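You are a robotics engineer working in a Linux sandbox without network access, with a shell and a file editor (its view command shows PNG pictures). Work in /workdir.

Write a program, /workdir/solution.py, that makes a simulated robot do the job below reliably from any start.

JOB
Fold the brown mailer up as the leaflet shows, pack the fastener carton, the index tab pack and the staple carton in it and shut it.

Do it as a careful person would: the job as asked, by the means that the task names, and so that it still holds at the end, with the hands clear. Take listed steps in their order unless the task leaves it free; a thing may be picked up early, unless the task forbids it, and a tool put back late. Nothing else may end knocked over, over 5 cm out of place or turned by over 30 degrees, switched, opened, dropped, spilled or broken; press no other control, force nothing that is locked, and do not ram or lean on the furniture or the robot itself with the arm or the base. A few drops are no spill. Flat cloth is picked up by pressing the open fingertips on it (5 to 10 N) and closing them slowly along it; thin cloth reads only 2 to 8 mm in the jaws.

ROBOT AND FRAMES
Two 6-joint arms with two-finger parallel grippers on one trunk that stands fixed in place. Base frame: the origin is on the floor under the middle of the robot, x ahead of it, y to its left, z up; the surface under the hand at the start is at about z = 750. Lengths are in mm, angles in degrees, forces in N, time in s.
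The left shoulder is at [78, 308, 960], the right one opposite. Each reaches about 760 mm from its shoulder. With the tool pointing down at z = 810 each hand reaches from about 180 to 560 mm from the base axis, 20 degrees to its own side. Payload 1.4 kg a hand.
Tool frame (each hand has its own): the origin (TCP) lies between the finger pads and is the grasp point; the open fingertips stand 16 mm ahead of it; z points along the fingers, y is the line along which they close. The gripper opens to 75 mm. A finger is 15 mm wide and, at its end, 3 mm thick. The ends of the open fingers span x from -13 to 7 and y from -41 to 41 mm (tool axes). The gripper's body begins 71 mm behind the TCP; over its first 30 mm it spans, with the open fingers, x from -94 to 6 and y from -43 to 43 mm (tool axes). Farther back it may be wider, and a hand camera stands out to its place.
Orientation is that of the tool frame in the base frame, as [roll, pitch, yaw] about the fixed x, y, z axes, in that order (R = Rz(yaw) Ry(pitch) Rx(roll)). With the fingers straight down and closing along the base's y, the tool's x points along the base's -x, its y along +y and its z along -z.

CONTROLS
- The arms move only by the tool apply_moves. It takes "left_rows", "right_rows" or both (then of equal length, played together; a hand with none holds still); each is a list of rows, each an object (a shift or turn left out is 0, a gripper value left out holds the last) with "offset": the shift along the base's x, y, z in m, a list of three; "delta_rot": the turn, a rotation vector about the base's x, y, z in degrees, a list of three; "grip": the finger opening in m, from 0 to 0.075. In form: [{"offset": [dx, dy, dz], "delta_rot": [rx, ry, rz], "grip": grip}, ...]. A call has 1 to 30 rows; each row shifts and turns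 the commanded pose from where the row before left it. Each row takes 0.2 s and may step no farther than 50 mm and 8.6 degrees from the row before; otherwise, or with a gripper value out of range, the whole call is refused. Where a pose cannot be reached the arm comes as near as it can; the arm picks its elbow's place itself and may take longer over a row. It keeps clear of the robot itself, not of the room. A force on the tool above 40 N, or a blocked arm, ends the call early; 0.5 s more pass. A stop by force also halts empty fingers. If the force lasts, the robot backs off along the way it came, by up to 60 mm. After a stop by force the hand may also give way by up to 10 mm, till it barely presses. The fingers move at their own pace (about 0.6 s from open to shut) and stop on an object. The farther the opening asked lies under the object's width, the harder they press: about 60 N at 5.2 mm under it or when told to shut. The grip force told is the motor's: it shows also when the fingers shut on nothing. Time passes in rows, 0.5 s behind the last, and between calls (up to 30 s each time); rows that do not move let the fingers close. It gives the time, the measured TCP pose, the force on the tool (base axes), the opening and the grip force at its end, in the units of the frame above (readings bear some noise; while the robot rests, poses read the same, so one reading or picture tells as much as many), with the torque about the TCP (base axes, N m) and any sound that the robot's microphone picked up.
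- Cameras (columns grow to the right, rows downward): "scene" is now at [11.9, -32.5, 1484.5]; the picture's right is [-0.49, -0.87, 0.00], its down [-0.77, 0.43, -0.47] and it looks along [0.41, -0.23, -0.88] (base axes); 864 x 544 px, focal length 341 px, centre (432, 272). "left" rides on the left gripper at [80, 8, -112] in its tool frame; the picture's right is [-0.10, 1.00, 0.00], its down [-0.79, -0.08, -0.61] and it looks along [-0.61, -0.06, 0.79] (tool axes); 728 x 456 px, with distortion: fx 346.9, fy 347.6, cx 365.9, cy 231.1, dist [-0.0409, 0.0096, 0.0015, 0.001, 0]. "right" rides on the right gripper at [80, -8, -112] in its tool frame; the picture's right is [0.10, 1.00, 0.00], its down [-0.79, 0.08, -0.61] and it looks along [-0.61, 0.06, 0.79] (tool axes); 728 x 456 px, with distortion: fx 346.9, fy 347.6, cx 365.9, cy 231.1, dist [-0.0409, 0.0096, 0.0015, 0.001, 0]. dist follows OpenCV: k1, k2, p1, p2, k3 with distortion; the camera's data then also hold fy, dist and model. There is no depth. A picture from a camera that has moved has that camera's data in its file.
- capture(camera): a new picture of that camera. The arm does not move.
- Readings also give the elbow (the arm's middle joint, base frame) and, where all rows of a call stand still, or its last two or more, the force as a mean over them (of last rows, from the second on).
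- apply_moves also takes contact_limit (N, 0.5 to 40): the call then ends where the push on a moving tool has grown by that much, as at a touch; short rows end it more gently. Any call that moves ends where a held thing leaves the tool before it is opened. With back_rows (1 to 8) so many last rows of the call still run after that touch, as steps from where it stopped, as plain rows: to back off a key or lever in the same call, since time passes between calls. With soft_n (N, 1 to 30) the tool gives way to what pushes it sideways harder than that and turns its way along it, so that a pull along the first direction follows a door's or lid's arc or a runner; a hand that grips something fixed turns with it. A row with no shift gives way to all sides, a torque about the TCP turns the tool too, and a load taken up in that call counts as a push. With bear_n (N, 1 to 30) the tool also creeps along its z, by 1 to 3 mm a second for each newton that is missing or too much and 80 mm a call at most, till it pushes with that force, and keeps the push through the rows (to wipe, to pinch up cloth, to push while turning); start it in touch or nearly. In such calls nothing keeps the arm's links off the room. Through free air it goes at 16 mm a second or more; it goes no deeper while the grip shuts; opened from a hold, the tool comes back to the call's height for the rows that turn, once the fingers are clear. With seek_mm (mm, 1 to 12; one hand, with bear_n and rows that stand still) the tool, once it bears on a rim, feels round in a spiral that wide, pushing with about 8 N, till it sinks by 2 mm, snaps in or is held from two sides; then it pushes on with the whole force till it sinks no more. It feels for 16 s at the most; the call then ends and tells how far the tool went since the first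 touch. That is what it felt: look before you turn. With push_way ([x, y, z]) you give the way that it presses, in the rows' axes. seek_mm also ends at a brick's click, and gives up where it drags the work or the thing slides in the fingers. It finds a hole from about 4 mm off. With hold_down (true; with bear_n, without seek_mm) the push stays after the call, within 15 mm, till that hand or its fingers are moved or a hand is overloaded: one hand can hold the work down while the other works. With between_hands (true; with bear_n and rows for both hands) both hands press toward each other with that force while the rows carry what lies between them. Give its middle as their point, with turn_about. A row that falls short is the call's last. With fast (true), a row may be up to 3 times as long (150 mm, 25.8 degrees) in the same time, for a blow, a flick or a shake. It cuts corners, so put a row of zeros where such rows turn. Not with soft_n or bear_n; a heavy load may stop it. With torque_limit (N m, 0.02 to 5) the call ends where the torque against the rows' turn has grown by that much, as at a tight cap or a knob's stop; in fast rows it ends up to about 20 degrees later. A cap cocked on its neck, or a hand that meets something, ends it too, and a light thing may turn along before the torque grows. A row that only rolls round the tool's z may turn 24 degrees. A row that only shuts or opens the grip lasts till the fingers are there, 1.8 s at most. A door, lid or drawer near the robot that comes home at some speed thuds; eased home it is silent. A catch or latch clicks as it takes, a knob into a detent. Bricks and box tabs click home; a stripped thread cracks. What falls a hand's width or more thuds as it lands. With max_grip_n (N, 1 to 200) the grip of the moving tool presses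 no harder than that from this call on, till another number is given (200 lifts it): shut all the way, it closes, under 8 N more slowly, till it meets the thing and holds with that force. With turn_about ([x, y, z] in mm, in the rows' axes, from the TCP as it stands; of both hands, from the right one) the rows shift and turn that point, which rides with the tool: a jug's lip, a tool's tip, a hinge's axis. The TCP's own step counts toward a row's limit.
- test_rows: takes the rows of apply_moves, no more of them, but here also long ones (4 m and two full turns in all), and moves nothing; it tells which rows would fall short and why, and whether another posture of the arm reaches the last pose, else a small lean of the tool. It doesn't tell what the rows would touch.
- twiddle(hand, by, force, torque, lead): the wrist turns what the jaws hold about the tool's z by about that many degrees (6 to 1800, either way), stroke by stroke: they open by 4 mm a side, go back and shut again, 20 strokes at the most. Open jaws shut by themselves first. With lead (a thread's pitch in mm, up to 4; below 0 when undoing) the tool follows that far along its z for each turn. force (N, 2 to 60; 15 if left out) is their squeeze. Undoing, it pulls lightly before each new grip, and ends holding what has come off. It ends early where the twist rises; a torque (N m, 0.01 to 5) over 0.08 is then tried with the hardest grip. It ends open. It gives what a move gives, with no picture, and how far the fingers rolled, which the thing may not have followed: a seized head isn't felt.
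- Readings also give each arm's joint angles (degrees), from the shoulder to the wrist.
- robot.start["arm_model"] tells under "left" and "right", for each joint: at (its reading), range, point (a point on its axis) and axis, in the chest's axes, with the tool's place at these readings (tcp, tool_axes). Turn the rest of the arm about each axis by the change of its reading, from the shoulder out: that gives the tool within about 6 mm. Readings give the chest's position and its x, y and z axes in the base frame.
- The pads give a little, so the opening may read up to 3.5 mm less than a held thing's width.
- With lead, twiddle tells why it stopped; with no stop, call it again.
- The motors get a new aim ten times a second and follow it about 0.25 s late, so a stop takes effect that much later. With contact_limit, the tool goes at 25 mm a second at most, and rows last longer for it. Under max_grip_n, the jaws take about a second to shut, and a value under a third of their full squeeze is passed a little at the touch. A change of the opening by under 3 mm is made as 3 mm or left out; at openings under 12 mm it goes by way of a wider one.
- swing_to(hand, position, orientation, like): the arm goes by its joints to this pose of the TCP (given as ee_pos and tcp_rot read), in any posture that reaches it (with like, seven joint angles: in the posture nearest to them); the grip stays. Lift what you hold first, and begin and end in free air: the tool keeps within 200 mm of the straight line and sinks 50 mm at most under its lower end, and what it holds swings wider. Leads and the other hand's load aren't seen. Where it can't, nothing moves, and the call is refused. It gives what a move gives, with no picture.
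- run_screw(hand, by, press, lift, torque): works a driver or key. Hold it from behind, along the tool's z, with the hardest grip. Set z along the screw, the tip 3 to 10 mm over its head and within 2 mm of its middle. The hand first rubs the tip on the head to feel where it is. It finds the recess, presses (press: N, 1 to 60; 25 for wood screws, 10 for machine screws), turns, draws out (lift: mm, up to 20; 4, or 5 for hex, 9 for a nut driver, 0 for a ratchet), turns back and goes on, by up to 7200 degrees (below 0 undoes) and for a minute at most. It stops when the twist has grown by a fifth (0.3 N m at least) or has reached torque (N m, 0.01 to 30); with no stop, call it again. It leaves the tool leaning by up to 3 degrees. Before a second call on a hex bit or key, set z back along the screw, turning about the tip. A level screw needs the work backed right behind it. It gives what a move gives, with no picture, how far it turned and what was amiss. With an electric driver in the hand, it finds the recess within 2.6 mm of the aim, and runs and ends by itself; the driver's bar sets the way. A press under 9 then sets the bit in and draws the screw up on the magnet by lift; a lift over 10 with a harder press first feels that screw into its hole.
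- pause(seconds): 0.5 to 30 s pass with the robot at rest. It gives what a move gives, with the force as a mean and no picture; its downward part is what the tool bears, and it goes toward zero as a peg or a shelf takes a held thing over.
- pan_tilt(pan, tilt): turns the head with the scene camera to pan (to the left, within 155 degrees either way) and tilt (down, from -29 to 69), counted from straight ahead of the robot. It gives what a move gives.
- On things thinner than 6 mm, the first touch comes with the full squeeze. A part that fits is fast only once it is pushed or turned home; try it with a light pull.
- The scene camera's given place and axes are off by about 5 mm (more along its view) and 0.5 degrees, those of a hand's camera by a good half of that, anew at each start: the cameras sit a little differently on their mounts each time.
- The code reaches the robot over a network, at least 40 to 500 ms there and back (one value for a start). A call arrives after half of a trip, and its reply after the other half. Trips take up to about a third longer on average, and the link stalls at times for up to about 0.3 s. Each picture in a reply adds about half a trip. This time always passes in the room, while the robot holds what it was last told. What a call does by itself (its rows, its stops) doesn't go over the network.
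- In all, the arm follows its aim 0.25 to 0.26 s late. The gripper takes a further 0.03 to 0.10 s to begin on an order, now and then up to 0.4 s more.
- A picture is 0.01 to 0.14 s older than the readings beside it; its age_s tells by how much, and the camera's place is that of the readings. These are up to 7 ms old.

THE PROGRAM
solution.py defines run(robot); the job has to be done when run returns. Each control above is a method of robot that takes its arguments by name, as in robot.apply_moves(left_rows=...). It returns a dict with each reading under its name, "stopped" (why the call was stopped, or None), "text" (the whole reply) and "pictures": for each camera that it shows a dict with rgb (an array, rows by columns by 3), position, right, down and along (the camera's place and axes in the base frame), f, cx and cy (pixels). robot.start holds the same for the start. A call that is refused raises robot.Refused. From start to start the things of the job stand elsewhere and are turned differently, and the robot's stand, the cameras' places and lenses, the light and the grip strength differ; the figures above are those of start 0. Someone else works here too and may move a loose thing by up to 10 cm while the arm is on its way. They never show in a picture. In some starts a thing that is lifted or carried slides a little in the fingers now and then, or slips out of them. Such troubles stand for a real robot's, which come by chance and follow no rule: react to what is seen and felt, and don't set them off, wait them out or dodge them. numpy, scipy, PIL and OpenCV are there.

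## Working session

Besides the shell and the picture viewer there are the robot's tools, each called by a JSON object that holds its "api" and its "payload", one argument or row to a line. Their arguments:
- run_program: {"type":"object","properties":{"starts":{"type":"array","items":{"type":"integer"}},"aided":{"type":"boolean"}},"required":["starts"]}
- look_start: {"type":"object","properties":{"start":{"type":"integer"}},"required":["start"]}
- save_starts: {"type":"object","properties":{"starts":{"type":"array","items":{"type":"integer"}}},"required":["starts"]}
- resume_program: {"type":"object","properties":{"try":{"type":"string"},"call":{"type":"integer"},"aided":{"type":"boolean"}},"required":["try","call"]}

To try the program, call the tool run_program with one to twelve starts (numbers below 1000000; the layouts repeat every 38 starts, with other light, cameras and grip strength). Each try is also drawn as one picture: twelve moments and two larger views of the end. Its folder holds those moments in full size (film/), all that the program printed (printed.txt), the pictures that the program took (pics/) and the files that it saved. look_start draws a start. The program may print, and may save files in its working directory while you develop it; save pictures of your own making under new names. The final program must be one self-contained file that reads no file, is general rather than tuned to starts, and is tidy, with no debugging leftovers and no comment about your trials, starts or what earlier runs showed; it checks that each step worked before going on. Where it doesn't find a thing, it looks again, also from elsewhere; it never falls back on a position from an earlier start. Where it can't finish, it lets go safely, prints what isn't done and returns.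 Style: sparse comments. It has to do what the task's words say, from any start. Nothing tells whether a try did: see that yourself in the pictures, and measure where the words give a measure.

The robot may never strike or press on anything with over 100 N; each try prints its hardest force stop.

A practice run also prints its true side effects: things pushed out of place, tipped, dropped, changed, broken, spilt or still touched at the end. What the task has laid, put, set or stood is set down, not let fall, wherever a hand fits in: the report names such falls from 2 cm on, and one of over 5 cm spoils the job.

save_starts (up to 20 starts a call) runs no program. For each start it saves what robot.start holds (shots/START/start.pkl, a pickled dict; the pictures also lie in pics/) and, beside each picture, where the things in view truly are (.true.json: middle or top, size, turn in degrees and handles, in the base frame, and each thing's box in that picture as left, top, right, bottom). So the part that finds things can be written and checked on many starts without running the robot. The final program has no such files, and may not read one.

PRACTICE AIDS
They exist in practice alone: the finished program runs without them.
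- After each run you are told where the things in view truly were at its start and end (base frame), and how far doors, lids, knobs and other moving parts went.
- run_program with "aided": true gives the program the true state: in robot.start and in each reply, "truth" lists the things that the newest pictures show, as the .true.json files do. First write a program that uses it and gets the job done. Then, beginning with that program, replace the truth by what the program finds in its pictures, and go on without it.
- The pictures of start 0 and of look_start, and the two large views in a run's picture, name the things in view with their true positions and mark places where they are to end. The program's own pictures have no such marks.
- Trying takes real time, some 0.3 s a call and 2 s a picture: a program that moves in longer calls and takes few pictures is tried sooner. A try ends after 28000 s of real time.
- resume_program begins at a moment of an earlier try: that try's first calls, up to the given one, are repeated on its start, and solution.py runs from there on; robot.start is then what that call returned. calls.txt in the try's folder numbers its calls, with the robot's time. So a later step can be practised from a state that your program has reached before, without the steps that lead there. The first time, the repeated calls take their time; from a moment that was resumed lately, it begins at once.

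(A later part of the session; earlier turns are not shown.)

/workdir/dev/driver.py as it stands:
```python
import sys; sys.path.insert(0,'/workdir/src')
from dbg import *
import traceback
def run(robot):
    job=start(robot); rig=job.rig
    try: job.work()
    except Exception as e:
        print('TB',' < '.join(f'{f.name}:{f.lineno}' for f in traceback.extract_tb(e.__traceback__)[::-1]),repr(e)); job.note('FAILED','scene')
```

View /workdir/dev/v.png

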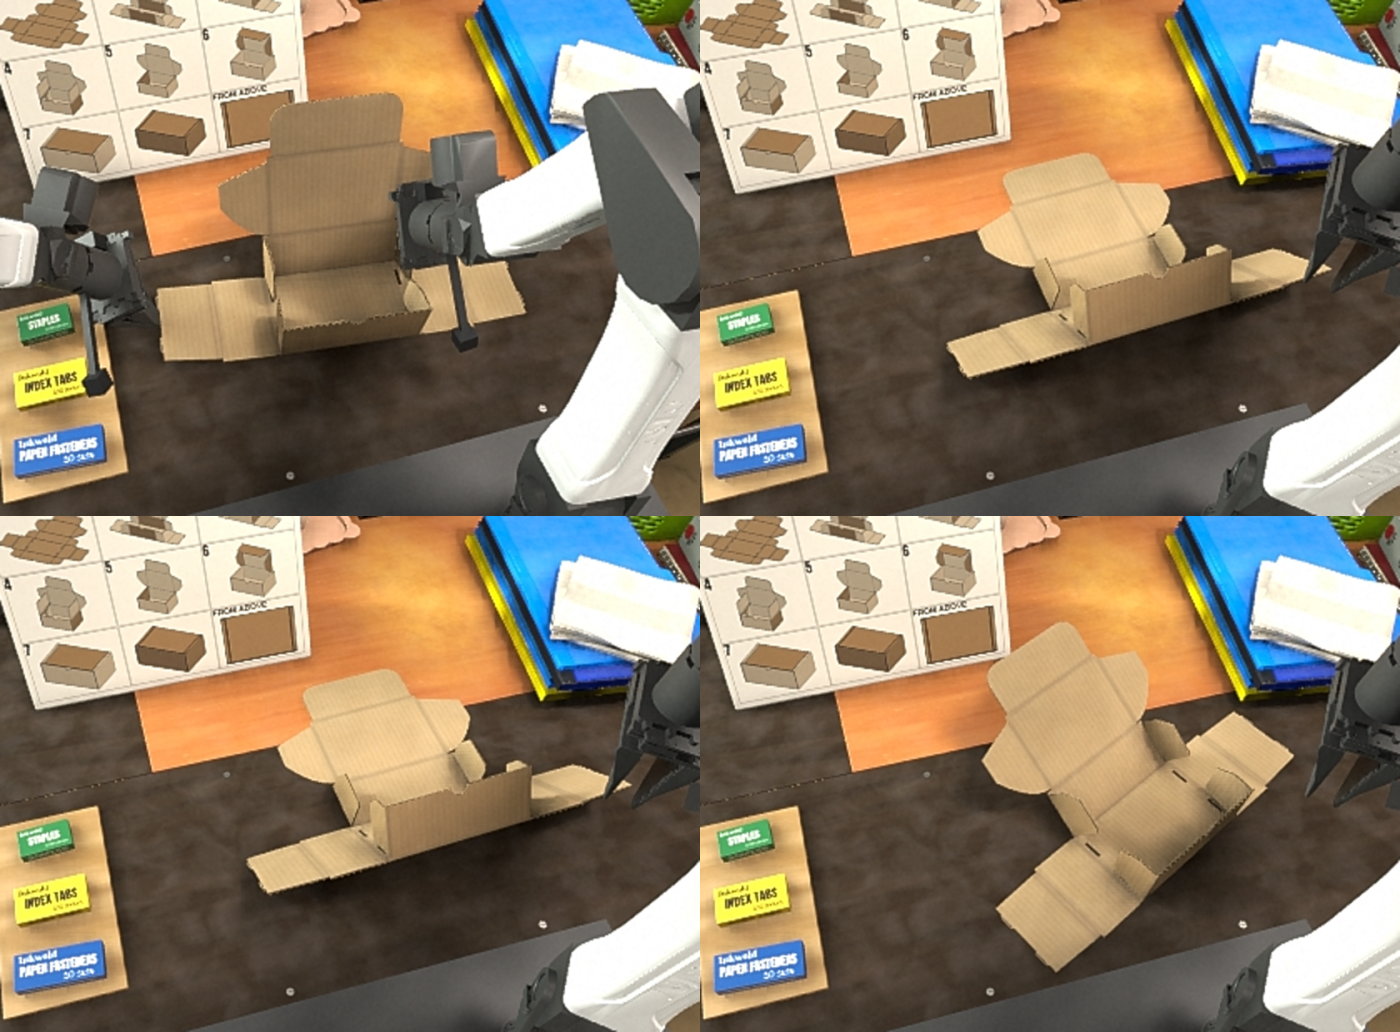

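```bash
cd /workdir && for d in runs/07[0-3]_start* runs/06[6-9]_start*; do [ -f $d/out.txt ] && awk -v d=${d#runs/} '/ back [0-9.]+:/{match($0,/ B=[0-9.]+/); b=(RSTART?substr($0,RSTART+3,RLENGTH-3):"90"); s=s" "b} /tilted/{if(!t){match($0,/ B=[0-9.]+/); s=s" |T"(RSTART?substr($0,RSTART+3,RLENGTH-3):"90")"|"; t=1}} END{if(s)print d,s}' $d/out.txt; done; grep -n -A14 "front 8" runs/073_start104/out.txt | cut -c1-230 | head -40
```

```text
070_start103  91.9 87.7 |T87.7| 87.5
071_start103  92.0 87.7 |T87.5| 87.5
072_start103  92.4 88.2 |T87.9| 88.3
073_start104  91.7 87.4 |T87.2| 87.4
073_start105  90 87.3 |T87.2| 88.1
073_start106  92.4 88.3 86.1 |T86.0| 85.9
073_start107  92.4 88.3 86.5 |T86.6| 86.6
073_start108  92.4 88.4 |T88.2| 88.4
073_start109  90 90 |T90| 90
073_start110  90 87.4 |T87.2| 87.3
073_start111  92.4 88.0 |T87.7| 87.8
073_start112  90 88.1 |T88.1| 88.1
073_start113  92.4 88.3 |T87.9| 88.1
073_start114  92.4 88.4 |T90| 90 86.3
073_start115  90 87.7 |T87.5| 87.4
066_start82  88.4 |T90| 90 87.0
066_start83  92.4 88.1 |T87.8| 88.1
066_start84  92.4 88.2 |T88.0| 88.1
066_start85  92.4 88.0 |T88.0| 88.0
066_start86  92.4 90 86.0 |T86.0| 85.9 87.9
066_start87  90 86.9 |T86.7| 87.3
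066_start88  92.4 88.2 |T88.1| 88.1
066_start90  90 87.3 |T87.0| 87.2
066_start91  90 87.6 |T87.3| 88.0
066_start92  92.4 88.2 |T88.0| 88.4
066_start93  92.4 90 86.4 |T86.1| 86.4
067_start85  90 87.1 |T87.0| 86.9
068_start85  92.4 88.3 |T88.2| 90
069_start100  92.4 90 |T85.9| 86.0
069_start101  92.3 88.4 |T87.9| 87.9
069_start102  92.4 90 86.4 |T86.3| 86.2
069_start103  90 87.1 |T86.9| 86.8
069_start85  90 88.3 |T88.1| 88.0
069_start89  92.4 88.4 |T88.2| 90
069_start94  92.4 90 85.5 |T85.4| 86.0
069_start95  92.4 90 86.8 |T86.7| 87.0
069_start96  92.4 90 |T90| 90
069_start97  92.4 88.2 |T88.0| 88.2
069_start98  92.4 88.2 |T88.0| 88.4
069_start99  90 90 |T90| 90 86.5
90:#258 525s front 88.0: M=369,-228,751 -94 t0 F=88.2 B=56.1 lfe=94.4 rfe=96.8 lbe=95.0 rbe=87.5  L[-50.3 -59.8  42.1]o3 R[91.6 51.6 47.4]o2
91-#265 538s located [ 398.2 -230.7] -92.3 back=92.1 front=86.2 left outer=0.3 0.61: M=386,-230,752 -92 t0 F=88.1 B=91.7 lfe=94.4 rfe=96.8 lbe=95.0  R[92.6 24.4 34.8]o2
92-#265 538s back 92.0: M=386,-230,752 -92 t0 F=88.1 B=91.7 lfe=94.4 rfe=96.8 lbe=95.0  R[90.9 27.2 34.8]o2
93-#267 539s located [ 399.9 -230.8] -92.5 back=87.9 front=87.1 left outer=0.5 0.60: M=387,-230,752 -93 t0 F=88.1 B=87.4 lfe=94.4 rfe=96.8 lbe=95.0  R[90.4 32.  38.1]o2
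94-#267 539s back 88.0: M=387,-230,752 -93 t0 F=88.1 B=87.4 lfe=94.4 rfe=96.8 lbe=95.0  R[90.3 30.7 38.1]o2
95-#271 547s tilted: M=388,-230,758 -93 t4 F=88.1 B=87.2 rfe=96.8 ro=4.0  L[-254.4   -1.1   13.4]o0 R[93.2 31.3 38.4]o2
96-#273 551s wedged: M=388,-230,751 -93 t0 F=88.1 B=87.3 rfe=96.8 lo=5.9 lt=2.9 li=2.5  L[-232.2   -1.     1.4]o0 R[90.3 30.7 37.3]o2
97-#275 552s located [ 400.9 -230.9] -92.5 back=87.8 front=87.5 left outer=7.9 0.60: M=388,-230,751 -93 t0 F=88.1 B=87.4 rfe=96.8 lo=5.7 lt=2.9 li=2.5  L[-232.3   -0.9    1.1]o0 R[90.3 30.5 37.3]o2
98-#275 552s back 88.0: M=388,-230,751 -93 t0 F=88.1 B=87.4 rfe=96.8 lo=5.7 lt=2.9 li=2.5  L[-230.8   -2.     1.1]o0 R[91.8 29.6 37.3]o2
99-#278 560s upright: M=387,-231,751 -92 t0 B=87.4 lfe=94.4 rfe=96.8 lo=88.3 lt=6.5 li=5.8  L[-90.1   2.4 115.8]o0 R[91.9 29.4 37.4]o2
100-#281 563s rolling -0.6 -6.4: M=385,-233,751 -91 t0 lfe=94.4 rfe=96.7 lbe=95.0 lo=83.4 lt=88.2 li=11.7  L[-82.4   0.6  58.6]o62 R[92.1 29.3 37.3]o2
101-#283 564s rolling 0.1 0.8: M=385,-232,751 -91 t0 lfe=94.3 rfe=96.7 lbe=95.5 lo=81.6 lt=87.8 li=18.9  L[-81.3   1.4  56.8]o56 R[92.  29.2 37.3]o2
102-#285 566s rolling 0.5 9.0: M=385,-232,753 -91 t1 lfe=94.3 rfe=96.7 lbe=107.1 lo=86.9 lt=80.6 li=30.0  L[-76.    5.2  56.3]o46 R[91.9 29.2 37.3]o2
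103-#286 567s deep: M=385,-232,751 -91 t0 B=87.5 rfe=96.7 lt=98.0 li=55.9  L[-75.6  -1.1  10.7]o40 R[92.4 28.9 37.3]o2
104-   !! 287 stopped in row 7 (left hand): the held thing left the tool; the commanded pose is now the measured one
```

```bash
cd /workdir && cat src/a_base.py
```

```text
import re
from contextlib import suppress
from functools import partial

import numpy as np
import cv2
from scipy.optimize import least_squares
from scipy.spatial.transform import Rotation

HANDS = ('left', 'right')
TABLE = 750.0
CARD = 2.7


class Trouble(Exception):
    """A step did not work."""


# ---------------------------------------------------------------- geometry

def vec(*a):
    return np.array(a, float)


def unit(v):
    return np.asarray(v, float) / np.linalg.norm(v)


def sind(a):
    return np.sin(np.radians(a))


def cosd(a):
    return np.cos(np.radians(a))


def wrap(a):
    return (a + 180) % 360 - 180


def rx(a):
    c, s = cosd(a), sind(a)
    return np.array([[1, 0, 0], [0, c, -s], [0, s, c]])


def ry(a):
    c, s = cosd(a), sind(a)
    return np.array([[c, 0, s], [0, 1, 0], [-s, 0, c]])


def rz(a):
    c, s = cosd(a), sind(a)
    return np.array([[c, -s, 0], [s, c, 0], [0, 0, 1]])


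def to_rotvec(R):
    return Rotation.from_matrix(R).as_rotvec(degrees=True)


def from_rotvec(w):
    return Rotation.from_rotvec(w, degrees=True).as_matrix()


def frame(p=(0, 0, 0), R=np.eye(3)):
    T = np.eye(4)
    T[:3, :3], T[:3, 3] = R, p
    return T


def inv(T):
    return frame(-T[:3, :3].T @ T[:3, 3], T[:3, :3].T)


def apply(T, P):
    return np.asarray(P, float) @ T[:3, :3].T + T[:3, 3]


def flat(x, y, yaw, z=TABLE):
    return frame((x, y, z), rz(yaw))


def yaw_of(T):
    return np.degrees(np.arctan2(T[1, 0], T[0, 0]))


def gap(A, B):
    """Distance (mm) and angle (degrees) between two frames."""
    c = (np.trace(A[:3, :3].T @ B[:3, :3]) - 1) / 2
    return np.linalg.norm(A[:3, 3] - B[:3, 3]), np.degrees(np.arccos(np.clip(c, -1, 1)))


def blend(A, B, t, about=(0, 0, 0)):
    R = from_rotvec(t * to_rotvec(B[:3, :3] @ A[:3, :3].T)) @ A[:3, :3]
    return frame((1 - t) * apply(A, about) + t * apply(B, about) - R @ vec(*about), R)


def shifted(T, d):
    return frame(T[:3, 3] + d, T[:3, :3])


# ---------------------------------------------------------------- arm and hand

LIMITS = np.array([[-148, 173], [-88, 118], [24, 175], [-88, 88], [2, 178], [-118, 118]], float)
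STIFFNESS = vec(80, 80, 80, 10, 10, 10)
MOST_GIVE = 14.5
MIRROR = np.diag([1., -1, 1, 1])
SHOULDER = vec(60, -300, 960)
FLANGE = np.array([[0, 0, 1.], [0, 1, 0], [-1, 0, 0]])
DOWN = np.diag([-1., 1, -1])
TIP = vec(6, 0, 16)
# Sections of a finger: z, x of its back edge, thickness. Its straight edge lies at x = 6.5.
FIN = [(16, -3, 3), (3, -16, 5), (-13, -32, 7.5), (-26, -45, 13), (-37, -60, 17.5), (-45, -94, 21),
       (-53, -94, 24), (-70, -94, 24)]


def forward(hand, q):
    R = rz(q[0])
    p = SHOULDER + R @ vec(20, 0, 0)
    for turn, link in ((q[1], (0, 0, 264)), (q[2] - 90, (245, 0, 60)), (q[3], (74, 0, 0))):
        R = R @ ry(turn)
        p = p + R @ vec(*link)
    R = R @ rz(90 - q[4]) @ rx(q[5])
    T = frame(p + R @ vec(166.3, 0, -44), R @ FLANGE)
    return MIRROR @ T @ MIRROR if hand == 'left' else T


def inverse(hand, T):
    """Joint angles for a tool pose; out of reach, the elbow's angle comes out under its limit."""
    if hand == 'left':
        T = MIRROR @ T @ MIRROR
    R = T[:3, :3]
    w = T[:3, 3] - 166.3 * R[:, 2] - 44 * R[:, 0] - SHOULDER
    q1 = np.degrees(np.arctan2(w[1], w[0]))
    M = rz(-q1) @ R @ FLANGE.T
    q5 = np.degrees(np.arccos(np.clip(M[1, 0], -1, 1)))
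    pitch = np.degrees(np.arctan2(-M[2, 0], M[0, 0]))
    N = rz(q5 - 90) @ ry(-pitch) @ M
    q6 = np.degrees(np.arctan2(N[2, 1], N[1, 1]))
    x, z = np.hypot(w[0], w[1]) - 20 - 74 * cosd(pitch), w[2] + 74 * sind(pitch)
    fore = np.hypot(245, 60)
    c = (x * x + z * z - 264 ** 2 - fore ** 2) / (2 * 264 * fore)
    bend = np.arccos(np.clip(c, -1, 1))
    q2 = np.degrees(np.arctan2(x, z) - np.arctan2(fore * np.sin(bend), 264 + fore * np.cos(bend)))
    q3 = np.degrees(bend + np.arctan2(60, 245)) - 100 * max(c - 1, 0)
    return vec(q1, q2, q3, wrap(pitch - q2 - q3 + 90), q5, q6)


def levers(hand, q, point):
    """How far a point of the tool goes for a radian of each joint."""
    p = apply(forward(hand, q), point)
    return np.array([apply(forward(hand, q + e), point) - p for e in .01 * np.eye(6)]) / np.radians(.01)


def give(hand, q, force, point):
    """How far the soft joints' commands must lie off for a point of the tool to push with a force."""
    if not np.any(force):
        return np.zeros(6)
    off = np.degrees(levers(hand, q, point) @ force / 1000 / STIFFNESS)
    return off * min(1, MOST_GIVE / np.abs(off).max())


def slack(q):
    return min((q - LIMITS[:, 0]).min(), (LIMITS[:, 1] - q).min())


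def camera_mount(hand):
    s = 1 if hand == 'left' else -1
    along, right = unit((-80, -8 * s, 104)), unit((-8 * s, 80, 0))
    return frame((80, 7.85 * s, -111), np.c_[right, np.cross(along, right), along])


def hand_solids(opening):
    solids = []
    for s in (1, -1):
        rings = [np.array([(x, s * (opening / 2 + y), z) for x in (back, 6.5) for y in (0, thick)])
                 for z, back, thick in FIN]
        solids += [np.vstack(pair) for pair in zip(rings, rings[1:])]
    return solids + [np.array([(x, y, z) for x in (-94, 6) for y in (-43, 43) for z in (-65, -85)], float)]


def heading(hand, p):
    return np.degrees(np.arctan2(p[1] - (300 if hand == 'left' else -300), p[0] - 60))


def leaning(hand, p, lean=0, roll=0, point=(0, 0, 0)):
    """A point of the tool at p, the fingers leant away from the shoulder and rolled about their own axis."""
    R = rz(heading(hand, p)) @ ry(-lean) @ DOWN @ rz(roll)
    return frame(p - R @ vec(*point), R)


def stance(tu, tv, spin):
    """Fingers down with their sloping backs toward the azimuth spin, then tipped toward (tu, tv), in degrees."""
    return from_rotvec((tv, -tu, 0)) @ rz(spin) @ DOWN


class Arm:
    """What is known of one arm: its joints' offsets, play and friction, and its camera's seat."""
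    PLAY = vec(.3, .05, 0, .1, .18, .08)

    def __init__(self, hand, reply):
        self.hand = hand
        self.offset = np.zeros(6)
        self.mount = camera_mount(hand)
        self.way, self.rub, self.bias, self.trim = np.zeros((4, 6))
        self.read(reply)
        self.stay()
        self.grip = self.opening
        self.point = vec(2, 0, 16)

    def stay(self):
        self.command, self.aim, self.push = self.reading, self.q.copy(), np.zeros(3)

    def read(self, reply):
        h = self.hand
        self.reading = frame(reply[h + '_ee_pos'],
                             Rotation.from_euler('xyz', reply[h + '_tcp_rot'], degrees=True).as_matrix())
        self.q = inverse(h, self.reading)
        self.opening = reply[h + '_opening']
        self.force = vec(*reply[h + '_contact_force'])

    def true_joints(self, q):
        return q + self.offset - self.PLAY * self.way

    @property
    def pose(self):
        return forward(self.hand, self.true_joints(self.q))

    @property
    def goal(self):
        return forward(self.hand, self.aim + self.offset)

    @property
    def short(self):
        """The way from the working point to its goal."""
        return apply(self.goal, self.point) - apply(self.pose, self.point)

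    def joints_for(self, T):
        return inverse(self.hand, T) - self.offset

    @property
    def miss(self):
        return self.aim + self.offset - self.true_joints(self.q)

    def lead(self, q, way):
        """How far each joint's command has to run ahead of it; friction and sag grow with its load."""
        upper, fore, hand = sind(q[1]), cosd(q[1] + q[2] - 104), cosd(q[1] + q[2] + q[3] - 90)
        load = vec(0, upper + .55 * fore + .2 * hand, fore + .3 * hand, hand, 0, 0)
        friction = vec(.43, .41, .22, 1.26, 1.03, 1) + vec(0, 1.14, .85, .34, 0, 0) * np.abs(load)
        return way * (friction + self.rub + self.PLAY) - vec(0, .19, .24, 0, 0, 0) * load + self.bias + self.trim

    def learn(self):
        """After a way through free air, splits what each joint missed into a lasting and a passing part."""
        miss = np.clip(self.miss, -1, 1) * (np.abs(self.way) == 1)
        self.rub, self.bias, self.trim = self.rub + .04 * miss * self.way, self.bias + .06 * miss, .45 * miss
```

```bash
cd /workdir && cp dev/driver.py solution.py && cat dev/r dev/g dev/seat.sh
```

```text
#!/bin/bash
d=$(ls -d /workdir/runs/* | tail -1); date; echo $d
sed -n "/${1:-upright}/,\$p" $d/out.txt | sed -E 's/M=[0-9,-]+ -?[0-9]+ //; s/  +/ /g; s/; the commanded pose is now the measured one//' | cut -c1-${W:-190}
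#!/bin/bash
# g RUNPREFIX START from to : lines of a run's log between two call numbers
awk -v a=$3 -v b=$4 '{n=0; if ($1 ~ /^#/) n=substr($1,2)+0; else if ($1=="!!") n=$2+0; if (n>=a && n<=b) print}' /workdir/runs/$1_start$2/out.txt | sed -E 's/ (F|B|lfe|rfe|lbe|rbe|lo|ro|lt|rt|li|ri)=(89|90)\.[0-9]//g; s/; the commanded pose is now the measured one//; s/  +/ /g' | cut -c1-${W:-230}
for d in runs/$1_start*; do [ -f $d/out.txt ] || continue; echo "${d:5} $(sed -n '/checkpoint s6/,/checkpoint s8/p' $d/out.txt | grep -E 'deep|squeezed|pressed|regripped|rolling|checkpoint s7' | python3 -c "
import sys,re
side='l'
o=[]; last=''
for l in sys.stdin:
    if 'checkpoint' in l: side='r'; o.append('||'); continue
    g=lambda k: (lambda m: round(float(m[1])) if m else 90)(re.search(' '+k+r'=([\d.]+)',l))
    t,i=g(side+'t'),g(side+'i'); h=re.search(side.upper()+r'\[([^]]*)\]o(\d+)',l)
    z=float(h[1].split()[2])
    if 'rolling' in l: last=f'[F{g(\"F\")} B{g(\"B\")} be{g(side+\"be\")} fe{g(side+\"fe\")}]'
    elif 'deep' in l: o.append(last+f' D{z:.0f}')
    elif 'squeezed' in l: o.append(f'S{t}/{i}o{h[2]}')
    elif 'regripped' in l: o.append(f'G{t}/{i}o{h[2]}')
    else: o.append(f'{t}/{i}o{h[2]}'+('*'*int(re.search(r'pressed \d+ (\d)',l)[1])))
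print(' '.join(o))")"; done | cut -c1-230
```

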